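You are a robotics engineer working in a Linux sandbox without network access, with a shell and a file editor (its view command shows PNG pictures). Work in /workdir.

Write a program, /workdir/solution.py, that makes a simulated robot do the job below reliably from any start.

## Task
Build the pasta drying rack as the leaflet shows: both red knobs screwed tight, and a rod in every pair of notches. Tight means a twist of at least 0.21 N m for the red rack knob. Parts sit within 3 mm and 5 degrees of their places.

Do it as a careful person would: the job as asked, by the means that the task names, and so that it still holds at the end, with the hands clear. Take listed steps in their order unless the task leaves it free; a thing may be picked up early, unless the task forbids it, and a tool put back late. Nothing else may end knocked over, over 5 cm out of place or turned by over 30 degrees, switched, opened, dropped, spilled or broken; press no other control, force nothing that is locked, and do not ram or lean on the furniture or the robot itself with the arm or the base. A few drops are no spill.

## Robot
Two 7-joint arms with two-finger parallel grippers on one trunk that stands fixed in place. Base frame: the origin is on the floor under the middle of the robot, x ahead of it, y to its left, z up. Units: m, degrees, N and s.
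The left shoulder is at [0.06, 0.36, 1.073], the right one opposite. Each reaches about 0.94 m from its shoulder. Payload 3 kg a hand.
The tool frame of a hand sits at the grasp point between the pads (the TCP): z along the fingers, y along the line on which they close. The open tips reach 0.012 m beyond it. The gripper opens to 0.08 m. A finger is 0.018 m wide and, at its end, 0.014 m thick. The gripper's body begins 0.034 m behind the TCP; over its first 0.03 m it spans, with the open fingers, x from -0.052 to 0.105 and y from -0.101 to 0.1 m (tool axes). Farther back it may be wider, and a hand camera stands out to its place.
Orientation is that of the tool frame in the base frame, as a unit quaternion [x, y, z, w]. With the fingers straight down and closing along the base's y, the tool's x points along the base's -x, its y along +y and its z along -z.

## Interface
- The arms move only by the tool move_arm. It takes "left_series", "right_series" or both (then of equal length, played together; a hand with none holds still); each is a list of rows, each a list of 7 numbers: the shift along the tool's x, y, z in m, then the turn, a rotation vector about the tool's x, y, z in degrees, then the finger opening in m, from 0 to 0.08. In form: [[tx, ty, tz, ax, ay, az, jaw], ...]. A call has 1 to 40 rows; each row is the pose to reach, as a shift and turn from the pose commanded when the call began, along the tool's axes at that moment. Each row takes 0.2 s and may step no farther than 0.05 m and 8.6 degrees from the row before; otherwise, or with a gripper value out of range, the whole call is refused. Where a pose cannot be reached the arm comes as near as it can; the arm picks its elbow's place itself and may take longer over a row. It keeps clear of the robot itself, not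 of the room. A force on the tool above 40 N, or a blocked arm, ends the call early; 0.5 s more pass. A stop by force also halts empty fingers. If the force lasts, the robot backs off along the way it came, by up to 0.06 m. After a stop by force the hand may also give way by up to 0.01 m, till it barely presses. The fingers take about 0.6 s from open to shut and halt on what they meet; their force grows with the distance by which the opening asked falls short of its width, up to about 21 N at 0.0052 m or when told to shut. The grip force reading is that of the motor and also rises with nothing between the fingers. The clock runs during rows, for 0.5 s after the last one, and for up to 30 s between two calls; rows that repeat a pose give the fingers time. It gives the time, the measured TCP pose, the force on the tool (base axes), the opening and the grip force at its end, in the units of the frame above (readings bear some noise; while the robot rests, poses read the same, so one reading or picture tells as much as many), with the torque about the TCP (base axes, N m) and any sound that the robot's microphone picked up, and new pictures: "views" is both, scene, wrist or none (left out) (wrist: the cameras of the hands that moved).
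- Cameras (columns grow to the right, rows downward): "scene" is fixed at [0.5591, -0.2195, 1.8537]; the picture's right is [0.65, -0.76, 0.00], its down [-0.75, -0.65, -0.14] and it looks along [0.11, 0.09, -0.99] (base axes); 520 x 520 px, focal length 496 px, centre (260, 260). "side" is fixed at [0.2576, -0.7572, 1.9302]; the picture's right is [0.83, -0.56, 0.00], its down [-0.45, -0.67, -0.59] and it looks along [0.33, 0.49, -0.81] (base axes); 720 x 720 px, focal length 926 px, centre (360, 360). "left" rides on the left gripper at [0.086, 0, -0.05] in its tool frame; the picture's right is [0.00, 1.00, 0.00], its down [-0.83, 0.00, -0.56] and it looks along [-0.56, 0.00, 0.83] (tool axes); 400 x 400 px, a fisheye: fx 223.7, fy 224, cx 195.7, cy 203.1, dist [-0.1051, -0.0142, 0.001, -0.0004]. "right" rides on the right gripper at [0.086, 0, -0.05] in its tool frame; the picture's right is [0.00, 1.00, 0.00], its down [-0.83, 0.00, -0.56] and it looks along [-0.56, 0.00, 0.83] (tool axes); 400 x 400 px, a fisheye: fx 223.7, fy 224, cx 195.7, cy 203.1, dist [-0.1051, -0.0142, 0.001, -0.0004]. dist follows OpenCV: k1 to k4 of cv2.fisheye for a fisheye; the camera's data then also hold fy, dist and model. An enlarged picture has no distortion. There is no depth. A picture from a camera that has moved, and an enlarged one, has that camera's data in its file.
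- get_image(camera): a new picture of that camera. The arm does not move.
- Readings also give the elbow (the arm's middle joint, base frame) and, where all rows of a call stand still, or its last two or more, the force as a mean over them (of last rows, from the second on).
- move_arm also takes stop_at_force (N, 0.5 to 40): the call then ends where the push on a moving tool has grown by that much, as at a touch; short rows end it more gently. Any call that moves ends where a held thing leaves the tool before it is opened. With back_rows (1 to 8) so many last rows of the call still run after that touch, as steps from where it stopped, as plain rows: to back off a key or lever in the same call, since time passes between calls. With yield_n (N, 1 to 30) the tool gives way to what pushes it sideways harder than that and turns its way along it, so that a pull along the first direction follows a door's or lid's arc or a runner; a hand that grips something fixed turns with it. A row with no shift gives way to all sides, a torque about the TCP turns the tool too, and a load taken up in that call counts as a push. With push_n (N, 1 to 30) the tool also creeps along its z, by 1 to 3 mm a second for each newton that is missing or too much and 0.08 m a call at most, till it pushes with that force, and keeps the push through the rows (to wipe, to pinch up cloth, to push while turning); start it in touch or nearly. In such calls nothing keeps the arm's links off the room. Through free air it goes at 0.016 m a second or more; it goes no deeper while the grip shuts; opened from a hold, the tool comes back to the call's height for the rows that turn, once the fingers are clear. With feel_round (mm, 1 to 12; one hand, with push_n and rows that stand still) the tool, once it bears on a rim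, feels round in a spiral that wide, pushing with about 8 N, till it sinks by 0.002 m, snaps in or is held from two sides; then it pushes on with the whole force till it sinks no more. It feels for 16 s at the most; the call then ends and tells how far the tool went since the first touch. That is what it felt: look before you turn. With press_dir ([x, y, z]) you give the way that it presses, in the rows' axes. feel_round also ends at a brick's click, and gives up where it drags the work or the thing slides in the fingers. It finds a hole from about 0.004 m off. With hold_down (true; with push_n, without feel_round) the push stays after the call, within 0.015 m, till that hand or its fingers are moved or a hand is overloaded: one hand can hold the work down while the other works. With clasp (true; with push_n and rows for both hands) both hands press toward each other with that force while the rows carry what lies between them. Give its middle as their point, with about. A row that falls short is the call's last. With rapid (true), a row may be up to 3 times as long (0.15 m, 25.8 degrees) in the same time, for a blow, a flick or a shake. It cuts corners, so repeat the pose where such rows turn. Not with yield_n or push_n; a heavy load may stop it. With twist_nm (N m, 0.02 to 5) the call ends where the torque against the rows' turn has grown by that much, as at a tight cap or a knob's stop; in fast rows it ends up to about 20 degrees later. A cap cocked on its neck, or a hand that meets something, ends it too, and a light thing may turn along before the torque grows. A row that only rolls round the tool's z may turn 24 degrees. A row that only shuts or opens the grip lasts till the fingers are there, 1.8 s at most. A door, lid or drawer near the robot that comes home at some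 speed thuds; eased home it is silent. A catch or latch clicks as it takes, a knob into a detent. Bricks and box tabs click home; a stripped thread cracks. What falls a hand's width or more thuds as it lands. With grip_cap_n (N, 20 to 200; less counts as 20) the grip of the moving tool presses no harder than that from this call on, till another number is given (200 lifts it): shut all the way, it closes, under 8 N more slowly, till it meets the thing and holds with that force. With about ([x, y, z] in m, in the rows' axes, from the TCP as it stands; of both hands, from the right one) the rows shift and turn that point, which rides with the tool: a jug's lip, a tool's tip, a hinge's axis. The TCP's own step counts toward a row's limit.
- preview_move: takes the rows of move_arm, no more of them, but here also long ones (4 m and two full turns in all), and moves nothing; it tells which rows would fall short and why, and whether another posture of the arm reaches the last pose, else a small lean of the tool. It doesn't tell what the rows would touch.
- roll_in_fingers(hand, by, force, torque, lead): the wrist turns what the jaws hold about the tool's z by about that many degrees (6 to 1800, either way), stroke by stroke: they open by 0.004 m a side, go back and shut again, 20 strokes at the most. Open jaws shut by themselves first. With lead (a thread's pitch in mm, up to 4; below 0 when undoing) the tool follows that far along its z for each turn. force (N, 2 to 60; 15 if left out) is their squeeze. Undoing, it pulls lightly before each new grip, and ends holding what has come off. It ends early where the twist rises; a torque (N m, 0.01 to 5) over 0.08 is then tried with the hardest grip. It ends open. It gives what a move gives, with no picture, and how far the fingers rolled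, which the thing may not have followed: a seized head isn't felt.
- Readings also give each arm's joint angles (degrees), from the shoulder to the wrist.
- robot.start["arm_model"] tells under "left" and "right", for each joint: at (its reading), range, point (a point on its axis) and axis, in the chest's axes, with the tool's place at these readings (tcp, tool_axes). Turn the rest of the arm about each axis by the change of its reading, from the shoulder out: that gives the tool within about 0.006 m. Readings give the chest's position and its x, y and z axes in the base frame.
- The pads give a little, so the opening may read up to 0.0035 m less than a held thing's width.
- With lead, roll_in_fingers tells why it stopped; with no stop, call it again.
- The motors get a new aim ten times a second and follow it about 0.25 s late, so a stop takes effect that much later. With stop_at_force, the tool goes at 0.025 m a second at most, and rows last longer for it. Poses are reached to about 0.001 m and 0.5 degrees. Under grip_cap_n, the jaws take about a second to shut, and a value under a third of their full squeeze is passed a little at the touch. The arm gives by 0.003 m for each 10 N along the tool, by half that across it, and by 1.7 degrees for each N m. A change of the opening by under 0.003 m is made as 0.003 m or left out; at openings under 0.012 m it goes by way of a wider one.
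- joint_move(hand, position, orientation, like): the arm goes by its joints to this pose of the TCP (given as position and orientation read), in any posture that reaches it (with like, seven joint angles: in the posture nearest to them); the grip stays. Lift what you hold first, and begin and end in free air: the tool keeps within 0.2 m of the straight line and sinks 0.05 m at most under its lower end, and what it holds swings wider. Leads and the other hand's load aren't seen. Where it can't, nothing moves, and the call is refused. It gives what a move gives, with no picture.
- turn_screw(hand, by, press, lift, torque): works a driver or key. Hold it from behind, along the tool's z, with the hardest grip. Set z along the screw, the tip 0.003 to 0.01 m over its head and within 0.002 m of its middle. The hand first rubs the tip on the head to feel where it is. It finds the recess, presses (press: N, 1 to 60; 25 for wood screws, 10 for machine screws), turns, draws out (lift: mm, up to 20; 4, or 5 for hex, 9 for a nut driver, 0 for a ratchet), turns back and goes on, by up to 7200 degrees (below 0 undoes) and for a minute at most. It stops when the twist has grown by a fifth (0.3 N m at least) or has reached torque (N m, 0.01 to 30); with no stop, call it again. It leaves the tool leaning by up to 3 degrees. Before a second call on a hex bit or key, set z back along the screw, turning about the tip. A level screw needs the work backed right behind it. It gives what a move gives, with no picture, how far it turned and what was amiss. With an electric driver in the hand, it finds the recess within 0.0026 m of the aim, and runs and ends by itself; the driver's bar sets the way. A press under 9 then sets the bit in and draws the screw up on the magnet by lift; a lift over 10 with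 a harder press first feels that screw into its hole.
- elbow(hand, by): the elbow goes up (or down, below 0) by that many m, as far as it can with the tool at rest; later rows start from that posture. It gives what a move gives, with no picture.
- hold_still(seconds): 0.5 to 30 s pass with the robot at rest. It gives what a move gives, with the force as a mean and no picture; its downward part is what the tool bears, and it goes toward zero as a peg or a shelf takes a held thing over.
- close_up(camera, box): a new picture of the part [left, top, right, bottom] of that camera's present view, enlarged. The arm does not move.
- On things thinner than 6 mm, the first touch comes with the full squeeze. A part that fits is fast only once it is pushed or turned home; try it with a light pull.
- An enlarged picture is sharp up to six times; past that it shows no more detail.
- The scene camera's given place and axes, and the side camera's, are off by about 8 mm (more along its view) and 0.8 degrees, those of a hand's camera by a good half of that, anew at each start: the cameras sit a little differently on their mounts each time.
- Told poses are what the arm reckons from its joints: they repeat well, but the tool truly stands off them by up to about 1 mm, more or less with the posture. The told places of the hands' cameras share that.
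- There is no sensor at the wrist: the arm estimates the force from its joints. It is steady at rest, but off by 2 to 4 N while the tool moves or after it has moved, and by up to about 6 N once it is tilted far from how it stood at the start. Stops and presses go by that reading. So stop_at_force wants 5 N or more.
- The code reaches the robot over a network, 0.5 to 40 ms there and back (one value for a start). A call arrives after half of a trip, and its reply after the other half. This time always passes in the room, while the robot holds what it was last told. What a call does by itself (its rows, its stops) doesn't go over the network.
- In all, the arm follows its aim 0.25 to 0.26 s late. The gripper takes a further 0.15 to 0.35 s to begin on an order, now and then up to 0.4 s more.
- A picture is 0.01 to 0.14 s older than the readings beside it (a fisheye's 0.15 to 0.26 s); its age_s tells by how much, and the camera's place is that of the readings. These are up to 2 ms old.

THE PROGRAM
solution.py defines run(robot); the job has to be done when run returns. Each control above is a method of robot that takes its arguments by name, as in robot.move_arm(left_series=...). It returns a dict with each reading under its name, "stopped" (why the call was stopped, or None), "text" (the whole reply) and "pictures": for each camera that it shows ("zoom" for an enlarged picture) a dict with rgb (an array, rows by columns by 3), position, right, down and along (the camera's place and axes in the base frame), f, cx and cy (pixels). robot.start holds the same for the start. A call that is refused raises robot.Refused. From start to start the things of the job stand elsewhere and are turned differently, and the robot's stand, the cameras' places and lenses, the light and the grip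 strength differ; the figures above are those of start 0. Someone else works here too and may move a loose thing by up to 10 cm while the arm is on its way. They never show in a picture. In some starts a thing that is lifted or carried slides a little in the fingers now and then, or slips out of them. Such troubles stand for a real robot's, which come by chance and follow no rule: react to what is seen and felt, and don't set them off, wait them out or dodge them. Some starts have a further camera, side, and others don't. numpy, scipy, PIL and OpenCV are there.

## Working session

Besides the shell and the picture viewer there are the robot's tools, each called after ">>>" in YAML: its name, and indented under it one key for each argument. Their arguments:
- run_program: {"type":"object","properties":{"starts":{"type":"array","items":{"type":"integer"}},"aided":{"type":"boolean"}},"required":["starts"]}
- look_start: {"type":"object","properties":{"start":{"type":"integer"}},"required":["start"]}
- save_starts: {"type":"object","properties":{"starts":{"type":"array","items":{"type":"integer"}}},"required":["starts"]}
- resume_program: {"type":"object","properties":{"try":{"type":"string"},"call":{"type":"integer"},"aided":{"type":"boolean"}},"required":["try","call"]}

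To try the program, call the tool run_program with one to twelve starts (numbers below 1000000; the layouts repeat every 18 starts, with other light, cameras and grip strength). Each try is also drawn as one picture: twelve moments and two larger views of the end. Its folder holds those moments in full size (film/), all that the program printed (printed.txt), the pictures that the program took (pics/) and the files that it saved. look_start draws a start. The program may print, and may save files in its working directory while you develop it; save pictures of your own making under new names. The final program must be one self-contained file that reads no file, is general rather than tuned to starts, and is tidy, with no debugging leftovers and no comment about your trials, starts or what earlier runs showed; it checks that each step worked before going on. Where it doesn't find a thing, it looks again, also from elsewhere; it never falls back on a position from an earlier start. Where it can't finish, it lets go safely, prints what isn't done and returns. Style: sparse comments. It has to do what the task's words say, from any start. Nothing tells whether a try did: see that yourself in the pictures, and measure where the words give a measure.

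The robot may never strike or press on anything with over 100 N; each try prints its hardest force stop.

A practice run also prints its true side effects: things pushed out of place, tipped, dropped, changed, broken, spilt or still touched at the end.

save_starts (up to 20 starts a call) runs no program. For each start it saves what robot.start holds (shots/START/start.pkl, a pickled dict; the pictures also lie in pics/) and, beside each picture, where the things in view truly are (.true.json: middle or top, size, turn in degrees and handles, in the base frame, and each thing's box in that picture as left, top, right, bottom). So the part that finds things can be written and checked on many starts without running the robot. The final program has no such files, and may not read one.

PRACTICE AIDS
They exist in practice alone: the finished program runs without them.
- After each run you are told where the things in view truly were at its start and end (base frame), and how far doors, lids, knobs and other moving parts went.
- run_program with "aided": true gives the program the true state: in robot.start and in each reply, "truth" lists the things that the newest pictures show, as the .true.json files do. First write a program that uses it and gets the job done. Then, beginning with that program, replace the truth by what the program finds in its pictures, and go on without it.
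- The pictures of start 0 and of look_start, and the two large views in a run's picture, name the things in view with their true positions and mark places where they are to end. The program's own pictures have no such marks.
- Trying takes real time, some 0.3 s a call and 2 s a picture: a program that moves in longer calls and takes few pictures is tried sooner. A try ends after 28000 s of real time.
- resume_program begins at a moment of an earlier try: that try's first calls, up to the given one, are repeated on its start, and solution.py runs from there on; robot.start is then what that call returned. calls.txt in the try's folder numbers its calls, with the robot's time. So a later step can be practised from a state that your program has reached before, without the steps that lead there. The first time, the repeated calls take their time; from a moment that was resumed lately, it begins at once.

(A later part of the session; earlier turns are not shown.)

```bash
cd /workdir; cat src/f_look.py; cat dev/tail.py
```

```text
# ---------------------------------------------------------------- keeping track of the parts

SWEEP_X, SWEEP_Z = 0.73, 1.13
SWEEP_Y = {"right": (-0.55, -0.35, -0.15), "left": (0.02, 0.22, 0.42, 0.62)}
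LYING = (0.0035, 0.0035, 0.0007, 0.5, 0.5, 2.5)
LEANING = (0.005, 0.005, 0.008, 4, 4, 3)
SURE = {UPRIGHT: 0.6, RAIL: 0.64, KNOB: 0.8, ROD: 0.72}


def attitudes(shape, yaw):
    """The ways in which a part can lie."""
    if shape is KNOB:
        return [turn(), turn(x=180)] + [turn(z=spin) @ turn(y=90) for spin in range(0, 360, 30)]
    if shape is RAIL:
        return [turn(z=yaw) @ turn(x=roll) for roll in (0, 90, -90, 180)]
    return [turn(z=yaw + spin) @ turn(y=90) for spin in ((0,) if shape is ROD else (0, 180))]


def clashes(part, others):
    """Whether a part would lie inside one of the others."""
    core = apply(part.pose, part.shape.middle + np.outer(np.linspace(-0.4, 0.4, 25), np.where(
        part.shape.high - part.shape.low > 0.1, part.shape.high - part.shape.low, 0)))
    return any((other.distance(core) < 0).mean() > 0.2 for other in others)


class Lookout(Bench):
    def __init__(self, robot):
        super().__init__(robot)
        self.calibrated, self.phantoms, self.rails = False, [], None

    def sweep(self):
        """Wide views of the whole table from above, as (arm, view); each sweep looks from other points."""
        views = []
        for arm in self.right, self.left:
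            arm.opening = 0.08
            for y in SWEEP_Y[arm.side]:
                eye = (SWEEP_X, y, SWEEP_Z) + min(1, self.doubt) * RANDOM.uniform((-0.03, -0.04, 0), (0.03, 0.04, 0.02))
                self.travel(arm, arm.vantage(eye, 0, arm.bearing(eye) - 172 * arm.sign, -34))
                arm.rest()
                views.append((arm, arm.look()))
        return views

    def find_slab(self, survey, shape, known=None, screens=(), rise=0.0005):
        if known:
            seen, backed = best_fit([known], survey.views, (0.002, 0.002, rise, 0, 0, 1), screens=screens)
            if backed > 0.6:
                return seen
        z, (length, width, _) = survey.table - shape.low[2], shape.high - shape.low
        slides = np.vstack([np.zeros(3), ring(0.022, 0, 4)]) if shape is BOARD else np.zeros((1, 3))
        changes = [flat(*slide, spin) for spin in ((0,) if shape is BASE else (0, 90)) for slide in slides]
        others = [other for other in self.slabs if shape is not BASE and other.shape is not shape]
        groups = [[known]] if known else []
        groups += [[Part(shape, flat(x, y, z, yaw) @ change) for change in changes]
                   for x, y, yaw in survey.bars(shape.colour, z, length, width, 4)
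                   if all(other.distance(np.array([[x, y, survey.table]]))[0] > 0.05 for other in others)][:3]
        fits = [best_fit(group, survey.views, (0.006, 0.006, rise, 0, 0, 3), screens=screens, enough=0.8) for group in groups]
        slab, backed = max(fits, key=lambda found: found[1] * (0.5 + survey.likeness(found[0])), default=(None, 0))
        if backed < 0.35:
            raise Setback(f"the {shape.name} was not found")
        return Part(shape, slab.pose @ turn(z=180)) if known and slab.pose[:3, 0] @ known.pose[:3, 0] < 0 else slab

    def views_round_base(self, arm):
        middle, views = self.base.pose[:3, 3], []
        for yaw, lean in (-180, -36), (-90, 0), (0, 10):
            tool = arm.vantage(middle, 0.36, arm.bearing(middle) + arm.sign * yaw, lean)
            tool[2, 3] = max(tool[2, 3], middle[2] + 0.24)
            self.travel(arm, arm.drawn_in(tool))
            arm.rest()
            views.append(arm.look(self.base.corners, 12))
        return views

    def calibrate(self, arm, views, sweep, rise):
        """Finds how the hand's camera truly sits."""
        mount, pose, worst = solve_mount(self.base, views, [view for one, view in sweep if one is arm], arm.mount, rise)
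        if worst > 0.002:
            raise Setback("the views of the base do not agree")
        arm.mount, self.base, self.table = mount, Part(BASE, pose), pose[2, 3] + BASE.low[2]

    def feel_height(self):
        """Touches the base's top, and corrects all heights by what is felt."""
        spots = [apply(self.base.pose, (x, y, 0.012)) for x in (-0.05, 0, 0.05) for y in (-0.03, 0.03)]
        things = self.things(self.base)
        options = [(self.strain(arm, hand_pose(spot, yaw), 0.012, things), arm, hand_pose(spot, yaw))
                   for arm in self.arms for spot in spots for yaw in range(0, 360, 45)]
        strain, arm, tool = min(options, key=lambda option: option[0])
        if strain == np.inf:
            return
        arm.opening = 0.012
        self.travel(arm, shift(z=0.02) @ tool)
        arm.move(shift(z=0.008) @ tool)
        touched = arm.move(shift(z=-0.008) @ tool, step=0.002, stop_at_force=6)
        error = arm.tool[2, 3] - tool[2, 3]
        arm.move(shift(z=0.04) @ tool)
        if not touched or abs(error) > 0.007:
            raise Setback("the base is not where it was seen")
        self.table += error
        for thing in self.slabs + self.loose:
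            thing.put(shift(z=error) @ thing.pose)

    def review(self):
        """Looks over the whole table and finds every part anew."""
        hints, sweep = self.loose, self.sweep()
        views, sights = [view for _, view in sweep], {}
        if not self.calibrated:
            self.base = self.find_slab(Survey(views, table_height(views) - 0.01), BASE, rise=0.012)
            for arm in self.right, self.left:
                sights[arm] = self.views_round_base(arm)
                self.calibrate(arm, sights[arm], sweep, 0.01)
            for arm, view in sweep:
                view.camera = view.tool @ arm.mount
        survey = Survey(views, self.table)
        self.base = self.find_slab(survey, BASE, self.base, self.rack)
        self.tray = self.find_slab(survey, TRAY, self.tray, hints)
        self.board = self.find_slab(survey, BOARD, self.board, hints)
        self.brink = survey.brink(self.slabs)
        if self.calibrated:
            view, strays = self.inspect_rack()
            survey, hints = Survey([*views, view], self.table), hints + strays
        self.loose = []
        unclear = self.find_parts(survey.without(self.rack), hints, LYING)
        self.ground = survey.without(self.rack).ground(self.things(), self.brink)
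        if not self.calibrated:
            self.feel_height()
            for arm in self.arms:
                self.calibrate(arm, sights[arm], sweep, 0)
            self.calibrated = True
        for number in range(4):
            for part in unclear:
                self.examine(part)
            unclear = self.find_parts(survey.without(self.rack + self.loose), hints, LEANING) if number < 3 else []

    def missing(self, shape):
        return sum(place.shape is shape for place in PLACES) - sum(thing.shape is shape for thing in self.things())

    def ways_to_lie(self, shape, x, y, yaw, floor, *without):
        flats = [resting(shape, attitude, x, y, floor) for attitude in attitudes(shape, yaw)]
        leaning = [self.laid(part, *without) for part in flats]
        return flats + [one for one, part in zip(leaning, flats) if apart(one.pose, part.pose) > 0.002]

    def guesses(self, shape, survey, thorough):
        """Groups of poses in which a part of this shape may be, the likeliest group first."""
        if shape is UPRIGHT:
            for flip, (x, y) in itertools.product((0, 180), BOARD_HOLES):
                yield [Part(shape, self.board.pose @ turn(z=flip) @ shift(x, y, 0.0075))]
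            for x, y, _ in survey.posts(4):
                yield [resting(shape, turn(z=yaw), x, y, self.floor(x, y)) for yaw in (0, 30, 60)]
        length, width, height = {UPRIGHT: (0.17, 0.022, 0.025), RAIL: (0.244, 0.026, 0.028),
                                 KNOB: (0.024, 0.024, 0.025), ROD: (0.233, 0.01, 0.02)}[shape]
        for x, y, yaw in survey.bars(shape.colour, self.table + height, length, width, self.missing(shape) + 5):
            floor = self.floor(x, y) + (0.0085 if shape is ROD and self.floor(x, y) == self.tray.pose[2, 3] else 0)
            group = self.ways_to_lie(shape, x, y, yaw, floor)
            yield (group if thorough else group[:len(attitudes(shape, yaw))])[::3 if shape is KNOB else 1]
        if shape is ROD and thorough and self.filled:
            z = self.base.pose[2, 3] + RAIL_SEAT_Z + RAIL_Z
            for x, y, yaw in survey.bars(shape.colour, z + 0.005, length, width, 8):
                if self.base.distance(np.array([[x, y, self.base.middle[2]]]))[0] < 0.06:
                    yield self.ways_to_lie(shape, x, y, yaw, z - 0.006)

    def find_parts(self, survey, hints, spread):
        """Adds the missing parts that the wide views bear out; gives those that need a closer look."""
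        return [part for shape in (UPRIGHT, ROD, RAIL, KNOB) if self.missing(shape)
                for part in self.find(shape, survey, [hint for hint in hints if hint.shape is shape], spread)]

    def find(self, shape, survey, hints, spread):
        found, thorough = [], spread is LEANING
        for group in itertools.chain([[hint] for hint in hints], self.guesses(shape, survey, thorough)):
            if sum(worth > 0.65 for worth, _ in found) >= self.missing(shape):
                break
            part, backed = best_fit(group, survey.views, spread, screens=self.screens(group[0]))
            worth = backed * min(1, 0.3 + survey.likeness(part))
            worth *= 0.7 ** sum(other.shape is shape and clashes(part, [other]) for other in self.phantoms)
            worth *= 0.6 if read_plan(self.brink, part.middle[None])[0] < 0.02 else 1
            rivals = [one for one in found if clashes(part, [one[1]])]
            least = 0.25 if thorough else 0.35 if part.standing else 0.48
            if worth > least and not clashes(part, self.things()) and all(worth > other for other, _ in rivals):
                found = [one for one in found if one not in rivals] + [(worth, part)]
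        found = sorted(found, key=lambda one: -one[0])[:self.missing(shape)]
        for _, part in found:
            self.loose.append(part)
            if shape is UPRIGHT and self.stored(part):
                flipped = apply(inverse(self.board.pose), part.middle)[1] * BOARD_HOLES[0][1] < 0
                self.board.put(self.board.pose @ turn(z=180 * flipped))
        return [part for worth, part in found if worth < 0.55 or thorough or not self.stored(part)]

    def stored(self, part):
        """Whether this is an upright that stands in the board, or a rod that lies straight on the tray."""
        if part.shape is ROD:
            ends = apply(shift(z=-0.016) @ inverse(self.tray.pose) @ part.pose, [(0, 0, -0.1), (0, 0, 0.1)])
            return abs(ends[0, 0] - ends[1, 0]) < 0.006 and (np.abs(np.abs(ends) - (0, 0.1, 0)) < (0.115, 0.012, 0.003)).all()
        return part.standing and self.board.distance(part.corners).min() < -0.004

    def view_of(self, part, distance, leans=(0, -17, -34), arm=None, earlier=()):
        arm = arm or self.arms_for(part)[0]
        arm.opening = 0.08
        self.travel(arm, self.viewpoint(arm, part, distance, leans, earlier))
        arm.rest()
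        return arm.look(part.corners, 18)

    def sure(self, shape):
        """The backing that a close view gives to a part that truly is there."""
        return SURE[shape] - 0.03 * min(self.doubt, 3)

    def identify(self, part, views):
        """The way of lying that close views bear out best, and its backing."""
        shape, screens, seen = part.shape, self.screens(part), part
        if part.standing:
            return best_fit([part], views, LYING, screens=screens)
        spread, frame = ((0.002, 0.002, 0.0007, 2, 2, 10), None) if shape is KNOB else ((0.004, 0.004, 0.004, 6, 3, 2), level)
        for _ in range(2):
            (x, y, _), yaw = seen.middle, heading(level(seen)[:3, 0])
            guesses = slid(seen) + self.ways_to_lie(shape, x, y, yaw, self.floor(x, y), part)
            seen, backed = best_fit(guesses, views, spread, frame, screens, enough=0.9)
        if shape is KNOB and backed < self.sure(KNOB) and len(views) > 1:
            return best_fit([seen], views, (0.003, 0.003, 0.005, 15, 15, 15), screens=screens)
        return seen, backed

    def examine(self, part):
        """Looks at a loose part from two sides to tell how it lies; forgets it if it is not there."""
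        views, knob = [], part.shape is KNOB
        for _ in range(2):
            views.append(self.view_of(part, 0.18 if knob else 0.27, (0, -17) if knob else (-17, 0, -34), earlier=views))
            if knob and len(views) == 1:
                part.put(shift(*red_middle(views[0], part.middle) - part.middle) @ part.pose)
            seen, backed = self.identify(part, views)
            part.put(seen.pose)
            if backed < 0.42 or knob and backed > 0.9:
                break
        if backed < self.sure(part.shape) or clashes(part, self.things(part)):
            self.forget(part)

    def forget(self, part):
        self.loose.remove(part)
        self.phantoms.append(part)

    def confirm(self, arm, part):
        """A last look, from where the hand stands, at a part that it is about to touch."""
        arm.rest()
        points = apply(part.pose, part.shape.cover)
        ranges = np.linalg.norm(points - arm.tool[:3, 3], axis=1)
        view = arm.look(points[ranges < ranges.min() + (0.05 if part.shape is RAIL else 0.15)], 16)
        seen, backed = best_fit([part], [view], LYING, screens=self.screens(part))
        if backed < self.sure(part.shape) or apart(seen.pose, part.pose) > 0.009:
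            self.phantoms.append(part)
            raise Setback(f"the {part.shape.name} is not where it was")
        return seen

    def measure_base(self, arm, way):
        """Finds the base after a push, during which it may have slid this way along the fingers."""
        view = self.view_of(self.base, 0.33, (-34, -17), arm)
        guesses = [Part(BASE, shift(*way * slide) @ self.base.pose) for slide in (0, 0.025, -0.025)]
        seen, backed = best_fit(guesses, [view], (0.01, 0.01, 0, 0, 0, 5), screens=self.rack + self.loose, enough=0.8)
        if backed < 0.55:
            raise Setback("the base is not where it was expected")
        self.base = seen

    def rack_view(self, arm):
        """A view of the whole rack from above; it also tells where the base is."""
        top = Part(BASE, self.base.pose @ shift(z=RAIL_SEAT_Z + 0.03))
        arm.opening = 0.08
        self.travel(arm, self.viewpoint(arm, top, 0.27, (-34,)))
        arm.rest()
        view = arm.look()
        seen, backed = fit(self.base, [view], (0.003, 0.003, 0, 0, 0, 1.5), screens=self.rack)
        if backed < 0.45:
            raise Setback("the base is not where it was")
        self.base = seen
        return view

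    def sight(self, place, views, spread=(0.003, 0.003, 0.0005, 0.5, 0.5, 2), least=0.55):
        """The part at a place as the views show it, or None."""
        part = place.on(self.base)
        seen, backed = best_fit([part], views, spread, screens=self.screens(part))
        return seen if backed > least else None

    def notches(self, place):
        """The pose of a rod that lies in this place's notches, as the rails were last seen."""
        one, other = (apply(rail.pose, (place.offset[1, 3], 0, ROD_Z)) for rail in self.rails)
        return flat(*(one + other) / 2, heading(other - one)) @ turn(y=90)

    def in_notches(self, place, views):
        ideal = Part(ROD, self.notches(place))
        seen, backed = best_fit([ideal], views, (0.002, 0.002, 0.0005, 0.3, 0.3, 1), screens=self.screens(ideal))
        ends = apply(inverse(level(ideal)) @ level(seen), [(-HOLE_X, 0, 0), (HOLE_X, 0, 0)])
        return backed > 0.58 and np.abs(ends[:, 1]).max() < 0.0025 and abs(ends[:, 0].mean()) < 0.003

    def inspect_rack(self):
        """Finds out which places are filled; gives the view from above and the parts that sit only near their places."""
        views = [self.rack_view(self.left)]
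        views.append(self.view_of(Part(BASE, self.base.pose @ shift(z=0.1)), 0.36, (0, -17), self.left))
        filled, strays, self.rails = [], [], []
        for place in PLACES:
            shape = place.shape
            if any(other not in filled for other in PLACES[:PLACES.index(place)] if other.shape is not shape
                   and (shape is ROD or other.offset[0, 3] == place.offset[0, 3])):
                continue
            if shape is ROD and self.in_notches(place, views):
                filled.append(place)
                continue
            least = 0.62 if shape is KNOB else 0.4 if shape is UPRIGHT and place in self.filled else 0.55
            seen = self.sight(place, views, (0.003, 0.003, 0.005, 1.5, 1.5, 2), least)
            error = seen and np.abs(seen.middle - place.on(self.base).middle)
            if seen and shape is not ROD and error[:2].max() < 0.01 and error[2] < (0.016 if shape is KNOB else 0.004):
                filled.append(place)
                self.rails += [seen] * (shape is RAIL)
            elif seen:
                strays.append(seen)
        self.filled, self.rails = filled, None
        return views[0], strays



# ================================================================ DEV TAIL
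import pickle, os, time, sys, traceback, io, inspect
np.set_printoptions(suppress=True, linewidth=200, precision=4)
MM = np.array([1e3, 1e3, 1e3, 1, 1, 1])
SHAPES = {s.name: s for s in (BASE, BOARD, TRAY, RAIL, UPRIGHT, KNOB, ROD, FINGER, PALM, PADS)}
class D:
    n = 0; views = []; log = None; job = None; truth = None; t0 = time.time()
def note(*a):
    print(*a, file=D.log, flush=True)
def caller():
    out = []
    f = sys._getframe(2)
    while f:
        n = f.f_code.co_name
        if not n.startswith(('<', 'dev_')) and n not in ('play', 'move', 'best_fit', 'identify', 'look_at_load', 'advance', 'build', 'run', 'mount'): out.append(n)
        if n in ('run',): break
        f = f.f_back
    return '<'.join(out[:4])
_call = Bench.call
def dev_call(self, name, **a):
    reply = _call(self, name, **a); D.n += 1; D.reply = reply
    if name != 'close_up' and name != 'get_image':
        h = a.get('hand') or ('right' if 'right_series' in a else 'left' if 'left_series' in a else D.hand); D.hand = h
        arm = self.left if h == 'left' else self.right
        c = arm.coordinates(arm.tool)
        note(D.n, 't%.0f' % reply['clock'], name[:4], h[0].upper(), len(a.get(h + '_series', '')), caller(), {k: v for k, v in a.items() if 'series' not in k and k != 'seconds'} or '',
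             c[:3], 'yaw%.1f sl%.0f' % (c[6], slant(arm.tool)), 'F', reply[h + '_contact_force'], 'T', reply[h + '_torque'], 'gap', reply[h + '_finger_gap'], reply[h + '_grasp_force'], 'q', ' '.join('%d' % q for q in reply[h + '_joint angles']))
        for l in reply['text'].split('\n'):
            if l and not l.startswith(('left_', 'right_', 'chest', 'clock', 'left joints', 'right joints', 'stops so', 'truth')): note('   >>', l[:300])
        if reply['stopped']: note('   STOPPED:', reply['stopped'][:200])
    return reply
D.hand = 'left'
Bench.call = dev_call
_look = Arm.look
def dev_look(self, *a, **k):
    v = _look(self, *a, **k); v.number = len(D.views)
    v.entry = dict(tag='%d/%d %s' % (v.number, D.n, caller()), pic=dict(rgb=v.rgb, f=v.f, cx=v.centre[0] + .5, cy=v.centre[1] + .5), tool=v.tool, mount=self.mount, side=self.side,
                   screens=[s.pose for s in v.screens[:2]], parts=[], truth=D.reply.get('truth'), view=v)
    D.views.append(v.entry); note(D.n, 'LOOK', v.number, caller(), 'f%d' % v.f)
    return v
Arm.look = dev_look
def true_parts(things):
    P = []
    for t in things or []:
        c = np.array(t['centre']); n = t['name']
        if 'rack base' in n: P.append((BASE, c, t))
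        if 'upright' in n: P.append((UPRIGHT, c + [0, 0, .00075], t))
        if 'notched rail' in n: P.append((RAIL, c, t))
        if 'knob' in n: P.append((KNOB, c, t))
        if 'drying rod' in n: P.append((ROD, c, t))
        if 'parts board' in n: P.append((BOARD, c, t))
    return P
def versus(part, views):
    T = [(np.linalg.norm(c - part.middle), c, t) for s, c, t in true_parts(views[-1].entry['truth']) if s is part.shape]
    if not T: return ''
    d, c, t = min(T, key=lambda x: x[0])
    return 'err %s true yaw %s tilt %s' % (((part.middle - c) * 1e3).round(1), t['yaw'], t['tilt'])
_fit = fit
def dev_fit(part, views, spread, frame=None, screens=()):
    seen, backed = _fit(part, views, spread, frame, screens)
    who = caller()
    if not who.startswith(('solve_mount', 'sight_planes')):
        F = shift(*part.middle) if frame is None else frame
        note('   FIT', part.shape.name, [v.number for v in views][-3:], who.split('<')[0], '%.2f' % backed, 'mid', seen.middle, 'yaw%.1f tilt%.1f' % (heading(seen.pose[:3, 2 if part.shape is ROD else 0]), seen.tilt),
             'moved', (untwist(inverse(F) @ seen.pose @ inverse(part.pose) @ F) * MM).round(1), versus(seen, views))
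        for v in views: v.entry.setdefault('fits', []).append((part.shape.name, part.pose, seen.pose, backed))
    return seen, backed
fit = dev_fit
class Pick(pickle.Pickler):
    def persistent_id(self, o):
        if isinstance(o, Shape): return ('shape', o.name)
        if isinstance(o, Place): return ('place', PLACES.index(o))
        if o is D.robot: return ('robot', 0)
        if isinstance(o, Part): return None
        if isinstance(o, Job): return ('job', 0)
class Unpick(pickle.Unpickler):
    def persistent_load(self, p): return SHAPES[p[1]] if p[0] == 'shape' else PLACES[p[1]] if p[0] == 'place' else D.robot if p[0] == 'robot' else D.job
def plain(o):
    if isinstance(o, Part): return ('Part', o.shape.name, o.pose)
    if isinstance(o, Shape): return ('Shape', o.name)
    if isinstance(o, Place): return ('Place', PLACES.index(o))
    if isinstance(o, Arm): return ('Arm', o.side)
    if isinstance(o, (list, set, tuple)): return (type(o).__name__, [plain(x) for x in o])
    if isinstance(o, dict): return ('dict', [(plain(k), plain(v)) for k, v in o.items()])
    if isinstance(o, np.ndarray) and o.size > 1000: return ('raw', np.float16(o))
    return ('raw', o)
def unplain(p):
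    k = p[0]
    if k == 'Part': return Part(SHAPES[p[1]], p[2])
    if k == 'Shape': return SHAPES[p[1]]
    if k == 'Place': return PLACES[p[1]]
    if k == 'Arm': return getattr(D.job, p[1])
    if k == 'dict': return {unplain(a): unplain(b) for a, b in p[1]}
    if k == 'raw': return np.float32(p[1]) if isinstance(p[1], np.ndarray) and p[1].dtype == np.float16 else p[1]
    return dict(list=list, set=set, tuple=tuple)[k](unplain(x) for x in p[1])
def snapshot(job):
    st = {k: plain(v) for k, v in job.__dict__.items() if k not in ('robot', 'readings', 'arms', 'left', 'right', 'review')}
    arms = {a.side: {k: plain(v) for k, v in a.__dict__.items() if k not in ('bench', 'lens')} | {'lens': ('raw', {k: v for k, v in a.lens.items() if k != 'rgb'})} for a in job.arms}
    os.makedirs('states', exist_ok=True); pickle.dump((D.n, st, arms), open('states/%d.pkl' % D.n, 'wb'))
def restore(robot, path):
    job = D.job = Job.__new__(Job); job.robot, job.readings = robot, robot.start
    job.arms = job.left, job.right = Arm.__new__(Arm), Arm.__new__(Arm)
    D.n, st, arms = pickle.load(open(path, 'rb'))
    for a, side in zip(job.arms, ('left', 'right')):
        a.bench = job; a.__dict__.update({k: unplain(v) for k, v in arms[side].items()})
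    job.__dict__.update({k: unplain(v) for k, v in st.items()})
    for a in job.arms:
        if a.reading('grasp_force') > 10: a.opening = 0
    job.call('hold_still', seconds=0.5)
    return job
def dev_wrap(name):
    inner = getattr(Job, name)
    def dev_step(self, *a, **k):
        if name in ('advance', 'review'): snapshot(self)
        note('==', name, 'call', D.n, 'real %d' % (time.time() - D.t0), [x.shape.name + str(x.middle) if isinstance(x, Part) else 'place%d' % PLACES.index(x) for x in a if isinstance(x, (Part, Place))])
        try: r = inner(self, *a, **k)
        except Setback as e: note('== SETBACK in', name, e); raise
        if name == 'review':
            note('   table %.4f' % self.table)
            for t in self.things(): note('   THING', t.shape.name, t.middle, 'yaw%.1f tilt%.1f' % (heading(t.pose[:3, 2 if t.shape is ROD else 0]), t.tilt))
        return r
    setattr(Job, name, dev_step)
for _name in 'advance review mount set_aside tip slide push_base square tighten let_go inspect_rack screw'.split():
    if hasattr(Job, _name): dev_wrap(_name)
class Halt(BaseException): pass
_print = print
def print(*a, **k):
    if 'file' not in k:
        _print('[%d]' % D.n, *a); _print('PRINT', *a, file=D.log, flush=True)
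        if str(a[0]).startswith('setback'):
            D.setbacks = getattr(D, 'setbacks', 0) + 1
            if D.setbacks > MAX_SETBACKS: raise Halt
    else: _print(*a, **k)
MAX_SETBACKS, RESUME, main = 99, None, None
_run = run
def run(robot):
    global Job
    D.log, D.robot = open('log.txt', 'w'), robot
    try:
        job = D.job = restore(robot, RESUME) if RESUME else Job(robot)
        if main: main(job)
        else:
            if RESUME:
                review = job.review
                def once(): job.review = review
                if job.calibrated and not os.environ.get('X') and SKIP_REVIEW: job.review = once
            cls = Job; Job = lambda robot: job
            try: _run(robot)
            finally: Job = cls
    except Halt: _print('halted')
    except Exception: traceback.print_exc(limit=-4, file=sys.stdout)
    finally:
        for e in D.views:
            v = e.pop('view'); e['mount'] = inverse(v.tool) @ v.camera
        pickle.dump(D.views, open('log.pkl', 'wb'))
        _print('calls', D.n, 'views', len(D.views), 'real %d' % (time.time() - D.t0))
SKIP_REVIEW = True
```

```bash
cd /workdir; cat src/a_geo.py src/d_arm.py
```

```text
"""Builds the pasta drying rack: base, two uprights, two rails, two knobs, eight rods.

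Poses are 4x4 matrices in the base frame; lengths are in metres, angles in degrees.
"""
import contextlib
import copy
import itertools

import cv2
import numpy as np
from scipy.optimize import least_squares
from scipy.spatial import ConvexHull
from scipy.spatial.transform import Rotation

RANDOM = np.random.default_rng(1)
UP = np.array([0.0, 0.0, 1.0])


class Setback(Exception):
    """A step did not work out; it may be tried again."""


# ---------------------------------------------------------------- geometry

def shift(x=0.0, y=0.0, z=0.0):
    pose = np.eye(4)
    pose[:3, 3] = x, y, z
    return pose


def turn(x=0.0, y=0.0, z=0.0):
    pose = np.eye(4)
    pose[:3, :3] = Rotation.from_rotvec([x, y, z], degrees=True).as_matrix()
    return pose


def twist(six):
    return shift(*six[:3]) @ turn(*six[3:])


def untwist(pose):
    return np.r_[pose[:3, 3], Rotation.from_matrix(pose[:3, :3]).as_rotvec(degrees=True)]


def inverse(pose):
    return np.linalg.inv(pose)


def apply(pose, points):
    return np.asarray(points) @ pose[:3, :3].T + pose[:3, 3]


def unit(vectors):
    return vectors / (np.linalg.norm(vectors, axis=-1, keepdims=True) + 1e-12)


def heading(vector):
    return np.degrees(np.arctan2(vector[1], vector[0]))


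def angle_between(one, other):
    return np.degrees(np.arccos(np.clip(unit(one) @ unit(other), -1, 1)))


def wrap(angle, period=360):
    return (angle + period / 2) % period - period / 2


def flat(x, y, z, yaw=0.0):
    return shift(x, y, z) @ turn(z=yaw)


def apart(one, other):
    return np.linalg.norm(one[:3, 3] - other[:3, 3])


def block(low, high, radius=0.0):
    """Corner points of a box whose edges are rounded by radius."""
    low, high = np.array(low) + radius, np.array(high) - radius
    corners = np.array(list(itertools.product(*zip(low, high))))
    if not radius:
        return corners
    ways = unit(np.array([w for w in itertools.product((0, 1, 2), repeat=3) if max(w) == 2], float))
    outward = np.sign(corners - (low + high) / 2)
    return (corners[:, None] + radius * outward[:, None] * ways).reshape(-1, 3)


def ring(radius, z, count=24):
    angles = np.linspace(0, 2 * np.pi, count, endpoint=False)
    return np.c_[radius * np.cos(angles), radius * np.sin(angles), np.full(count, z)]


def lathe(*profile):
    return np.vstack([ring(radius, z) for radius, z in profile])


def rectangle(x0, x1, y0, y1, z):
    return np.array([[x0, y0, z], [x1, y0, z], [x1, y1, z], [x0, y1, z]])


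def strokes(points, closed=True):
    points = np.asarray(points, float)
    pairs = np.stack([points, np.roll(points, -1, axis=0)], axis=1)
    return pairs if closed else pairs[:-1]


def skin(low, high, gap):
    """Points that cover the surface of a box."""
    low, high = np.minimum(low, high), np.maximum(low, high)
    axes = [np.linspace(a, b, int(np.ceil((b - a) / gap)) + 1) for a, b in zip(low, high)]
    grid = np.stack(np.meshgrid(*axes), axis=-1).reshape(-1, 3)
    return grid[(np.isclose(grid, low) | np.isclose(grid, high)).any(axis=1)]


class Solid:
    """A convex piece, given by points on its surface."""

    def __init__(self, points):
        self.points = np.asarray(points, float)
        self.planes = np.unique(ConvexHull(self.points).equations.round(6), axis=0)
        self.low, self.high = self.points.min(axis=0), self.points.max(axis=0)

    def hides(self, eye, points):
        normals, offsets = self.planes[:, :3], self.planes[:, 3] + 0.00015
        start, rate = normals @ eye + offsets, (points - eye) @ normals.T
        rate[np.abs(rate) < 1e-12] = 1e-12
        cut = -start / rate
        return np.where(rate < 0, cut, 0).max(axis=1) < np.where(rate > 0, cut, 1).min(axis=1).clip(max=1)

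    def outline(self, eye):
        rays = unit(self.points - eye)
        along = unit(rays.min(axis=0) + rays.max(axis=0))
        plane = (rays / (rays @ along).clip(0.02)[:, None]) @ np.linalg.svd(along[None])[2][1:].T
        return strokes(self.points[cv2.convexHull(np.float32(plane * 1e3), returnPoints=False)[:, 0]])


class Shape:
    """Rounded pieces and ends show their outlines, sharp pieces show lines; marks and ends tell most."""

    def __init__(self, name, colour, rounded=(), ends=(), sharp=(), lines=(), marks=(), turned=False):
        self.name, self.colour, self.turned = name, colour, turned
        self.rounded, self.ends = [Solid(points) for points in rounded], [Solid(points) for points in ends]
        self.solids = self.rounded + self.ends + [Solid(points) for points in sharp]
        self.lines = np.vstack([np.zeros((0, 2, 3)), *lines])
        self.marks = np.vstack([np.zeros((0, 2, 3)), *marks])
        self.low = np.min([s.low for s in self.solids], axis=0)
        self.high = np.max([s.high for s in self.solids], axis=0)
        self.middle, self.radius = (self.low + self.high) / 2, np.linalg.norm(self.high - self.low) / 2
        self.corners = block(self.low, self.high)
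        self.points = np.vstack([s.points for s in self.solids])
        self.boxes = np.array([(s.low, s.high) for s in self.solids])
        self.cover = np.vstack([skin(s.low, s.high, 0.012) for s in self.solids])

    def hides(self, eye, points):
        rays, middle = unit(points - eye), self.middle - eye
        near = np.linalg.norm(np.cross(rays, middle), axis=1) < self.radius
        if near.any():
            near[near] = np.any([s.hides(eye, points[near]) for s in self.solids], axis=0)
        return near

    def distance(self, columns):
        if self.turned:
            columns = np.array([np.hypot(columns[0], columns[1]), 0 * columns[1], columns[2]])
        out = np.maximum(self.boxes[:, 0, :, None] - columns, columns - self.boxes[:, 1, :, None])
        return (np.sqrt((np.maximum(out, 0) ** 2).sum(axis=1)) + np.minimum(out.max(axis=1), 0)).min(axis=0)

    def edges(self, eye, gap):
        """Points on the edges, gap radians apart as seen from eye; their directions; which are marks."""
        marks = np.vstack([self.marks] + [s.outline(eye) for s in self.ends])
        pairs = np.vstack([marks, self.lines] + [s.outline(eye) for s in self.rounded])
        is_mark = np.arange(len(pairs)) < len(marks)
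        runs, ranges = pairs[:, 1] - pairs[:, 0], np.linalg.norm(pairs - eye, axis=2)
        spans = np.linalg.norm(np.diff(unit(pairs - eye), axis=1)[:, 0], axis=1) * np.where(is_mark, 2.5, 1)
        ends = np.cumsum(spans)
        steps = np.arange(gap / 2, ends[-1], gap)
        index = np.searchsorted(ends, steps)
        share = 1 - (ends[index] - steps) / spans[index]
        share = share * ranges[index, 0] / (share * ranges[index, 0] + (1 - share) * ranges[index, 1])
        end = (0.001 / np.linalg.norm(runs[index], axis=1)).clip(max=0.3)
        points = pairs[index, 0] + (end + (1 - 2 * end) * share)[:, None] * runs[index]
        return points, unit(runs[index]), is_mark[index]


# ---------------------------------------------------------------- the parts

HOLE_X = 0.09
FOOT_Z, RAIL_SEAT_Z, TENON_Z, KNOB_SEAT_Z, STUD_Z = -0.019, 0.15, 0.1665, 0.168, 0.18
RAIL_Z, ROD_Z, RIB_Y = 0.018, 0.0145, 0.0975
NOTCH_X = sorted(side * (0.03 + 0.026 * i) for side in (-1, 1) for i in range(4))
BOARD_HOLES, BOARD_PEGS = [(0.015, -0.06), (0.085, -0.06)], [(-0.05, -0.06), (-0.105, -0.06)]


def slab(name, colour, half_x, half_y, thickness, corner, marks=(), pieces=(), lines=()):
    """A board with rounded corners; its origin is the middle of its top."""
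    arcs = ring(corner, 0, 16)
    rim = np.array([arcs[(4 * k + i) % 16] + (sx * (half_x - corner), sy * (half_y - corner), 0)
                    for k, (sx, sy) in enumerate([(1, 1), (-1, 1), (-1, -1), (1, -1)]) for i in range(5)])
    foot = rim - (0, 0, thickness)
    return Shape(name, colour, sharp=[np.vstack([rim, foot]), *pieces], lines=[strokes(rim), strokes(foot), *lines],
                 marks=marks)


def make_rail():
    half_x, half_y, floor = 0.1218, 0.0128, 0.0095
    ends = [-half_x] + [x + side * 0.007 for x in NOTCH_X for side in (-1, 1)] + [half_x]
    teeth = list(zip(ends[::2], ends[1::2]))
    curve = [(-0.007, RAIL_Z), (-0.0054, 0.0131), (-0.003, 0.0102), (0, floor)]
    curve += [(-x, z) for x, z in curve[-2::-1]]
    lines = [strokes(rectangle(a, b, -half_y, half_y, RAIL_Z)) for a, b in teeth]
    lines += [strokes([(x + u, y, z) for u, z in curve], False) for x in NOTCH_X for y in (-half_y, half_y)]
    lines += [strokes(rectangle(-half_x, half_x, -half_y, half_y, 0))]
    lines += [[[(x, y, 0), (x, y, RAIL_Z)]] for x in (-half_x, half_x) for y in (-half_y, half_y)]
    pieces = [block((a, -half_y, 0), (b, half_y, RAIL_Z)) for a, b in teeth]
    pieces += [block((-half_x, -half_y, 0), (half_x, half_y, floor))]
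    return Shape("rail", "brown", sharp=pieces, lines=lines,
                 marks=[strokes(rectangle(-0.0075, 0.0075, -0.0075, 0.0075, z)) for z in (0, RAIL_Z)])


BASE = slab("base", "wood", 0.12, 0.07, 0.03, 0.012,
            marks=[strokes(rectangle(x - 0.0076, x + 0.0076, -0.0076, 0.0076, 0)) for x in (-HOLE_X, HOLE_X)])
BOARD = slab("parts board", "dark", 0.135, 0.1, 0.016, 0.01,
             pieces=[lathe((0.0025, 0), (0.0025, 0.008)) + (x, y, 0) for x, y in BOARD_PEGS])
TRAY = slab("rod board", "stained", 0.125, 0.125, 0.004, 0.003,
            pieces=[block((-0.125, y - 0.006, 0), (0.125, y + 0.006, 0.0198)) for y in (-RIB_Y, RIB_Y)],
            lines=[strokes(rectangle(x - 0.008, x + 0.008, y - 0.006, y + 0.006, 0.02))
                   for x in 0.03 * np.arange(-3, 4) for y in (-RIB_Y, RIB_Y)])
RAIL = make_rail()
UPRIGHT = Shape("upright", "wood",
                rounded=[block((-0.0109, -0.0109, 0.001), (0.0109, 0.0109, RAIL_SEAT_Z - 0.001), 0.001),
                         lathe((0.003, TENON_Z - 0.002), (0.003, STUD_Z - 0.0015), (0.002, STUD_Z - 0.0005))],
                ends=[block((-0.007, -0.007, FOOT_Z), (0.007, 0.007, 0.004), 0.0007),
                      block((-0.0069, -0.0069, RAIL_SEAT_Z - 0.004), (0.0069, 0.0069, TENON_Z), 0.001)])
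KNOB = Shape("knob", "red", turned=True,
             rounded=[lathe((0.011, 0.004), (0.0145, 0.008), (0.0145, 0.018), (0.014, 0.02), (0.0125, 0.0215),
                            (0.0105, 0.022)), lathe((0.011, 0), (0.011, 0.004))],
             lines=[strokes(ring(0.011, 0)), strokes(ring(0.0145, 0.008))], marks=[strokes(ring(0.0034, 0, 12))])
ROD = Shape("rod", "wood", turned=True, rounded=[lathe((0.005, -0.108), (0.005, 0.108))], ends=[
    lathe(*[(r, side * z) for r, z in [(0.0062, 0.1055), (0.0075, 0.107), (0.0075, 0.1125), (0.0065, 0.1155),
                                       (0.004, 0.1165)]]) for side in (-1, 1)])
FINGER = Shape("finger", None, sharp=[np.vstack([block((-0.01, 0, -0.008), (0.01, 0.016, 0.013)),
                                                 block((-0.012, 0, -0.04), (0.012, 0.028, -0.02))])])
PADS = Shape("pads", None, sharp=[block((-0.009, 0.04, -0.006), (0.009, 0.048, 0.009)) * (1, side, 1) for side in (-1, 1)],
             marks=[strokes(np.multiply(line, (1, side, 1)), False) for side in (-1, 1) for line in (
                 [(0.009, 0.041, 0.009), (0.009, 0.0495, 0.009), (0.009, 0.0495, -0.006)],
                 [(0.009, 0.0482, -0.006), (-0.009, 0.0482, -0.006), (-0.009, 0.041, -0.006)])])
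PALM = Shape("palm", None, sharp=[block((-0.02, -0.1, -0.06), (0.02, 0.1, -0.0335))])


class Part:
    def __init__(self, shape, pose):
        self.shape = shape
        self.put(pose)

    def put(self, pose):
        self.pose, self.middle, self.corners = pose, apply(pose, self.shape.middle), apply(pose, self.shape.corners)
        self.low, self.high = self.corners.min(axis=0), self.corners.max(axis=0)

    @property
    def lowest(self):
        return apply(self.pose, self.shape.points)[:, 2].min()

    @property
    def tilt(self):
        return angle_between(self.pose[:3, 2], UP)

    @property
    def standing(self):
        return self.shape is UPRIGHT and self.tilt < 45

    def hides(self, eye, points):
        back = inverse(self.pose)
        return self.shape.hides(apply(back, eye), apply(back, points))

    def distance(self, points, within=0.1):
        """Distances of points from the part; beyond within they are only rough."""
        columns = self.pose[:3, :3].T @ points.T - (self.pose[:3, 3] @ self.pose[:3, :3])[:, None]
        distances = np.maximum(self.shape.low[:, None] - columns, columns - self.shape.high[:, None]).max(axis=0)
        near = distances < within
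        if near.any():
            distances[near] = self.shape.distance(columns.compress(near, axis=1))
        return distances

    def gap(self, things):
        points = apply(self.pose, self.shape.cover)
        return min(thing.distance(points).min() for thing in things)


def resting(shape, attitude, x, y, floor):
    """The part in this attitude with its middle over (x, y), lying on a floor."""
    middle = apply(attitude, shape.middle)
    return Part(shape, shift(x - middle[0], y - middle[1], floor - Part(shape, attitude).lowest) @ attitude)


def level(part):
    """A frame in the middle of a lying bar, with x along it and y horizontal."""
    axis = part.pose[:3, 0 if part.shape is RAIL else 2]
    return flat(*part.middle, heading(axis)) @ turn(y=angle_between(axis, UP) - 90)


def squared(part):
    """A lying bar as it will sit between the pads, which even out its roll."""
    if part.shape is KNOB or part.standing:
        return part
    frame = level(part)
    roll = heading((inverse(frame) @ part.pose)[1:3, 1])
    return Part(part.shape, frame @ turn(x=-roll if part.shape is ROD else -wrap(roll, 90)) @ inverse(frame) @ part.pose)


def evened(pose):
    """The rotation that sets the steepest axis of a pose upright."""
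    axis = pose[:3, np.abs(pose[2, :3]).argmax()]
    axis = axis * np.sign(axis[2])
    return turn(*unit(np.cross(axis, UP)) * angle_between(axis, UP))


class Place:
    """Where a part belongs, in the frame of the rack's base."""

    def __init__(self, shape, offset):
        self.shape, self.offset = shape, offset

    def on(self, base):
        return Part(self.shape, base.pose @ self.offset)


PLACES = [Place(shape, flat(x, 0, z, yaw)) for shape, z, yaw in
          [(UPRIGHT, 0, 0), (RAIL, RAIL_SEAT_Z, 90), (KNOB, KNOB_SEAT_Z, 0)] for x in (-HOLE_X, HOLE_X)]
PLACES += [Place(ROD, shift(0, y, RAIL_SEAT_Z + ROD_Z) @ turn(y=90)) for y in NOTCH_X]


# ---------------------------------------------------------------- the arms

DOWN = np.diag([-1.0, 1.0, -1.0, 1.0])
FINGER_POINTS = np.array([(x * wide, y * thick, z) for x in (-1, -0.5, 0, 0.5, 1) for y in (0, 0.33, 0.67, 1)
                          for z, wide, thick in [(0.012, 0.009, 0.014), (0.006, 0.009, 0.015), (0, 0.009, 0.016),
                                                 (-0.008, 0.009, 0.019), (-0.02, 0.011, 0.026)]])
HAND = np.vstack([
    skin((-0.02, -0.099, -0.034), (0.02, 0.099, -0.034), 0.008),
    skin((-0.02, -0.099, -0.06), (0.02, 0.099, -0.046), 0.015),
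    skin((-0.028, -0.101, -0.11), (0.028, 0.101, -0.07), 0.02),
    skin((-0.032, -0.095, -0.15), (0.032, 0.095, -0.13), 0.022),
    skin((-0.053, -0.02, -0.088), (-0.026, 0.02, -0.046), 0.014),
    skin((0.03, -0.006, -0.095), (0.09, 0.006, -0.068), 0.014),
    apply(shift(0.086, 0, -0.05) @ turn(y=-34), skin((-0.013, -0.013, -0.026), (0.013, 0.013, 0), 0.009))])
NECK = np.array([(0, 0, z) for z in np.arange(-0.12, -0.27, -0.024)])
BODY_RADII = np.r_[np.zeros(2 * len(FINGER_POINTS) + len(HAND)), [0.049] * len(NECK), 0.06, 0.055, 0.045, 0.045, [0.055] * 3]
UPPER_ARM, FOREARM, HUB, WRIST = 0.3266, 0.3928, 0.207, 0.088
HOME_JOINTS = [-25, 12, 0, 98, 0, 68, -85]


def hand_pose(point, yaw, lean=0.0, roll=0.0):
    """Fingers down at yaw; lean tips them away from the camera's side, roll about the camera's direction."""
    return flat(*point, yaw) @ turn(x=roll) @ turn(y=-lean) @ DOWN


def slant(tool):
    return angle_between(tool[:3, 2], -UP)


class Arm:
    def __init__(self, bench, side):
        self.bench, self.side, self.sign = bench, side, 1 if side == "left" else -1
        start = bench.robot.start
        chest = np.array(start["chest position"])
        self.shoulder = chest + np.array(start["arm_model"][side]["point"][0]) @ np.array(start["chest axes"])
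        self.home = hand_pose(self.shoulder + (0.57, 0.26 * self.sign, 0.02), -60 * self.sign)
        self.lens = start["pictures"][side]
        camera = shift(*self.lens["position"])
        camera[:3, :3] = Rotation.from_matrix(np.c_[self.lens["right"], self.lens["down"], self.lens["along"]]).as_matrix()
        self.mount = inverse(self.tool) @ camera
        self.opening = min(self.gap, 0.08)
        self.load = self.grasp = None

    def reading(self, name):
        return self.bench.readings[f"{self.side}_{name}"]

    @property
    def tool(self):
        pose = shift(*self.reading("position"))
        pose[:3, :3] = Rotation.from_quat(self.reading("orientation")).as_matrix()
        return pose

    @property
    def gap(self):
        return self.reading("finger_gap")

    @property
    def twist(self):
        return self.reading("torque")[2]

    @property
    def carried(self):
        return Part(self.load, self.tool @ self.grasp)

    def bearing(self, point):
        return heading(point - self.shoulder)

    def mid_yaw(self, point):
        """The hand's yaw at which the last joint is in the middle of its range."""
        return self.bearing(point) - 45 * self.sign

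    def wrist(self, tool):
        axis = tool[:3, 2]
        hub = tool[:3, 3] - HUB * axis
        back = self.shoulder - hub
        return hub + WRIST * unit(back - (back @ axis) * axis)

    def forearm(self, tool):
        """The direction from the wrist up the forearm."""
        back = self.shoulder - self.wrist(tool)
        span, way = np.linalg.norm(back), unit(back)
        bend = np.arccos(np.clip((FOREARM ** 2 + span ** 2 - UPPER_ARM ** 2) / (2 * FOREARM * span), -1, 1)) + 0.21
        return np.cos(bend) * way + np.sin(bend) * unit(UP - way[2] * way)

    def slack(self, tool):
        """How much farther the arm could stretch at this pose."""
        return UPPER_ARM + FOREARM - np.linalg.norm(self.wrist(tool) - self.shoulder)

    def coordinates(self, tool):
        """Position, swing and spin of the tool; the spin is unwound about the middle of the last joint's range."""
        axis = np.array([tool[1, 2], -tool[0, 2], 0])
        swing = unit(axis) * np.degrees(np.arctan2(np.linalg.norm(axis), -tool[2, 2]))
        middle = self.mid_yaw(tool[:3, 3])
        return np.r_[tool[:3, 3], swing, middle + wrap(heading((turn(*-swing) @ tool @ DOWN)[:3, 0]) - middle)]

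    def winding(self, tool):
        return self.coordinates(tool)[6] - self.mid_yaw(tool[:3, 3])

    def reaches(self, tool, slack=0.008):
        return self.slack(tool) > slack and abs(self.winding(tool)) < 152

    def drawn_in(self, tool, more=0.0):
        """The pose moved toward the shoulder until it is within reach, and then some more."""
        inward = unit((self.shoulder - tool[:3, 3]) * (1, 1, 0))
        for _ in range(4):
            tool = shift(*inward * np.clip(0.015 - self.slack(tool), 0, 0.1)) @ tool
        return shift(*inward * more) @ tool

    def path(self, poses, step=0.03, angle=8.0):
        rows = []
        for one, other in itertools.pairwise(map(self.coordinates, poses)):
            change = other - one
            count = max(np.linalg.norm(change[:3]) / step, (np.linalg.norm(change[3:6]) + abs(change[6])) / angle)
            for c in np.linspace(one, other, max(1, int(np.ceil(count))) + 1)[1:]:
                rows.append(shift(*c[:3]) @ turn(*c[3:6]) @ turn(z=c[6]) @ DOWN)
        return rows

    def body(self, tool, opening):
        """Points that stand for the fingers, the hand and the forearm; BODY_RADII holds their radii."""
        finger, wrist, along = FINGER_POINTS + (0, opening / 2, 0), self.wrist(tool), self.forearm(tool)
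        inner = self.sign * unit(np.cross(self.shoulder - wrist, tool[:3, 2]))
        balls = [wrist + sideways * inner + back * along for sideways, back in
                 [(0, 0), (0.075, 0), (0.08, 0.06), (0.08, 0.12), (0, 0.1), (0, 0.18), (0, 0.26)]]
        return np.vstack([apply(tool, np.vstack([finger, finger * (1, -1, 1), HAND, NECK])), balls])

    def play(self, rows, **options):
        """Plays rows of move_arm; where the options ask for a stop, it tells whether one came."""
        series = [[*map(float, row), float(self.opening)] for row in rows]
        reply = self.bench.call("move_arm", **{f"{self.side}_series": series}, **options)
        if reply["stopped"] and (not options or "left the tool" in reply["stopped"]):
            raise Setback(reply["stopped"])
        return bool(reply["stopped"])

    def move(self, *poses, step=0.03, angle=8.0, **options):
        rows = self.path([self.tool, *poses], step, angle)
        for first in range(0, len(rows), 40):
            back = inverse(self.tool)
            if self.play([untwist(back @ row) for row in rows[first:first + 40]], **options):
                return True
        lacking = apart(self.tool, poses[-1])
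        if lacking > 0.004 and "out of reach" in self.bench.readings["text"]:
            self.play([untwist(inverse(poses[-1]) @ row) for row in self.path([poses[-1], self.tool])])
            if lacking > 0.012:
                raise Setback(f"the {self.side} hand fell short")
        return False

    def unwind(self):
        """Sets straight the shoulder's joints, which wind up against each other over many moves."""
        self.bench.call("joint_move", hand=self.side, position=self.reading("position"),
                        orientation=self.reading("orientation"), like=HOME_JOINTS)

    def settle(self, pose, step=0.01):
        """Goes to a pose and corrects what is left."""
        for _ in range(4):
            self.move(pose, pose, step=step)
            if apart(self.tool, pose) < 0.0004:
                break

    def bring(self, pose):
        """Takes the load to a pose."""
        self.settle(pose @ inverse(self.grasp))

    def lower(self, depth, force):
        return self.move(shift(z=-depth) @ self.tool, step=0.003, stop_at_force=force)

    def grip(self, opening):
        self.opening = opening
        self.play([np.zeros(6)])
        return self.gap

    def rest(self):
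        self.bench.call("hold_still", seconds=0.5)

    def fisheye(self, points):
        seen = apply(inverse(self.tool @ self.mount), points)
        angle = np.arctan2(np.hypot(seen[:, 0], seen[:, 1]), seen[:, 2]).clip(max=1.0)
        radius = angle * np.polyval([*self.lens["dist"][::-1], 1], angle ** 2) * self.lens["f"]
        return unit(seen[:, :2]) * radius[:, None] + (self.lens["cx"], self.lens["cy"])

    def look(self, points=None, margin=6):
        """An enlarged picture of these points, or a wide one."""
        centre = np.array([self.lens["cx"], self.lens["cy"]])
        half = widest = 0.56 * self.lens["f"]
        if points is not None:
            spots = self.fisheye(np.atleast_2d(points))
            half = np.clip(np.ptp(spots, axis=0).max() / 2 + margin, 30, widest)
            aside = (spots.min(axis=0) + spots.max(axis=0)) / 2 - centre
            centre = centre + unit(aside) * min(np.linalg.norm(aside), 0.83 * self.lens["f"] - half)
        reply = self.bench.call("close_up", camera=self.side, box=[*map(float, centre - half), *map(float, centre + half)])
        fingers = [Part(FINGER, self.tool @ turn(z=side) @ shift(y=self.gap / 2)) for side in (0, 180)]
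        return View(reply["pictures"]["zoom"], self.tool, self.mount, [*fingers, Part(PALM, self.tool)])

    def look_at_load(self):
        points = apply(self.grasp, self.load.cover)
        return self.look(apply(self.tool, points[points[:, 0] > 0] if self.load is ROD else points), 16)

    def vantage(self, point, distance, yaw, lean=0.0):
        """The tool pose whose camera looks straight at point."""
        tool = hand_pose((0, 0, 0), yaw, lean)
        return shift(*(point - apply(tool @ self.mount, (0, 0, distance)))) @ tool
```

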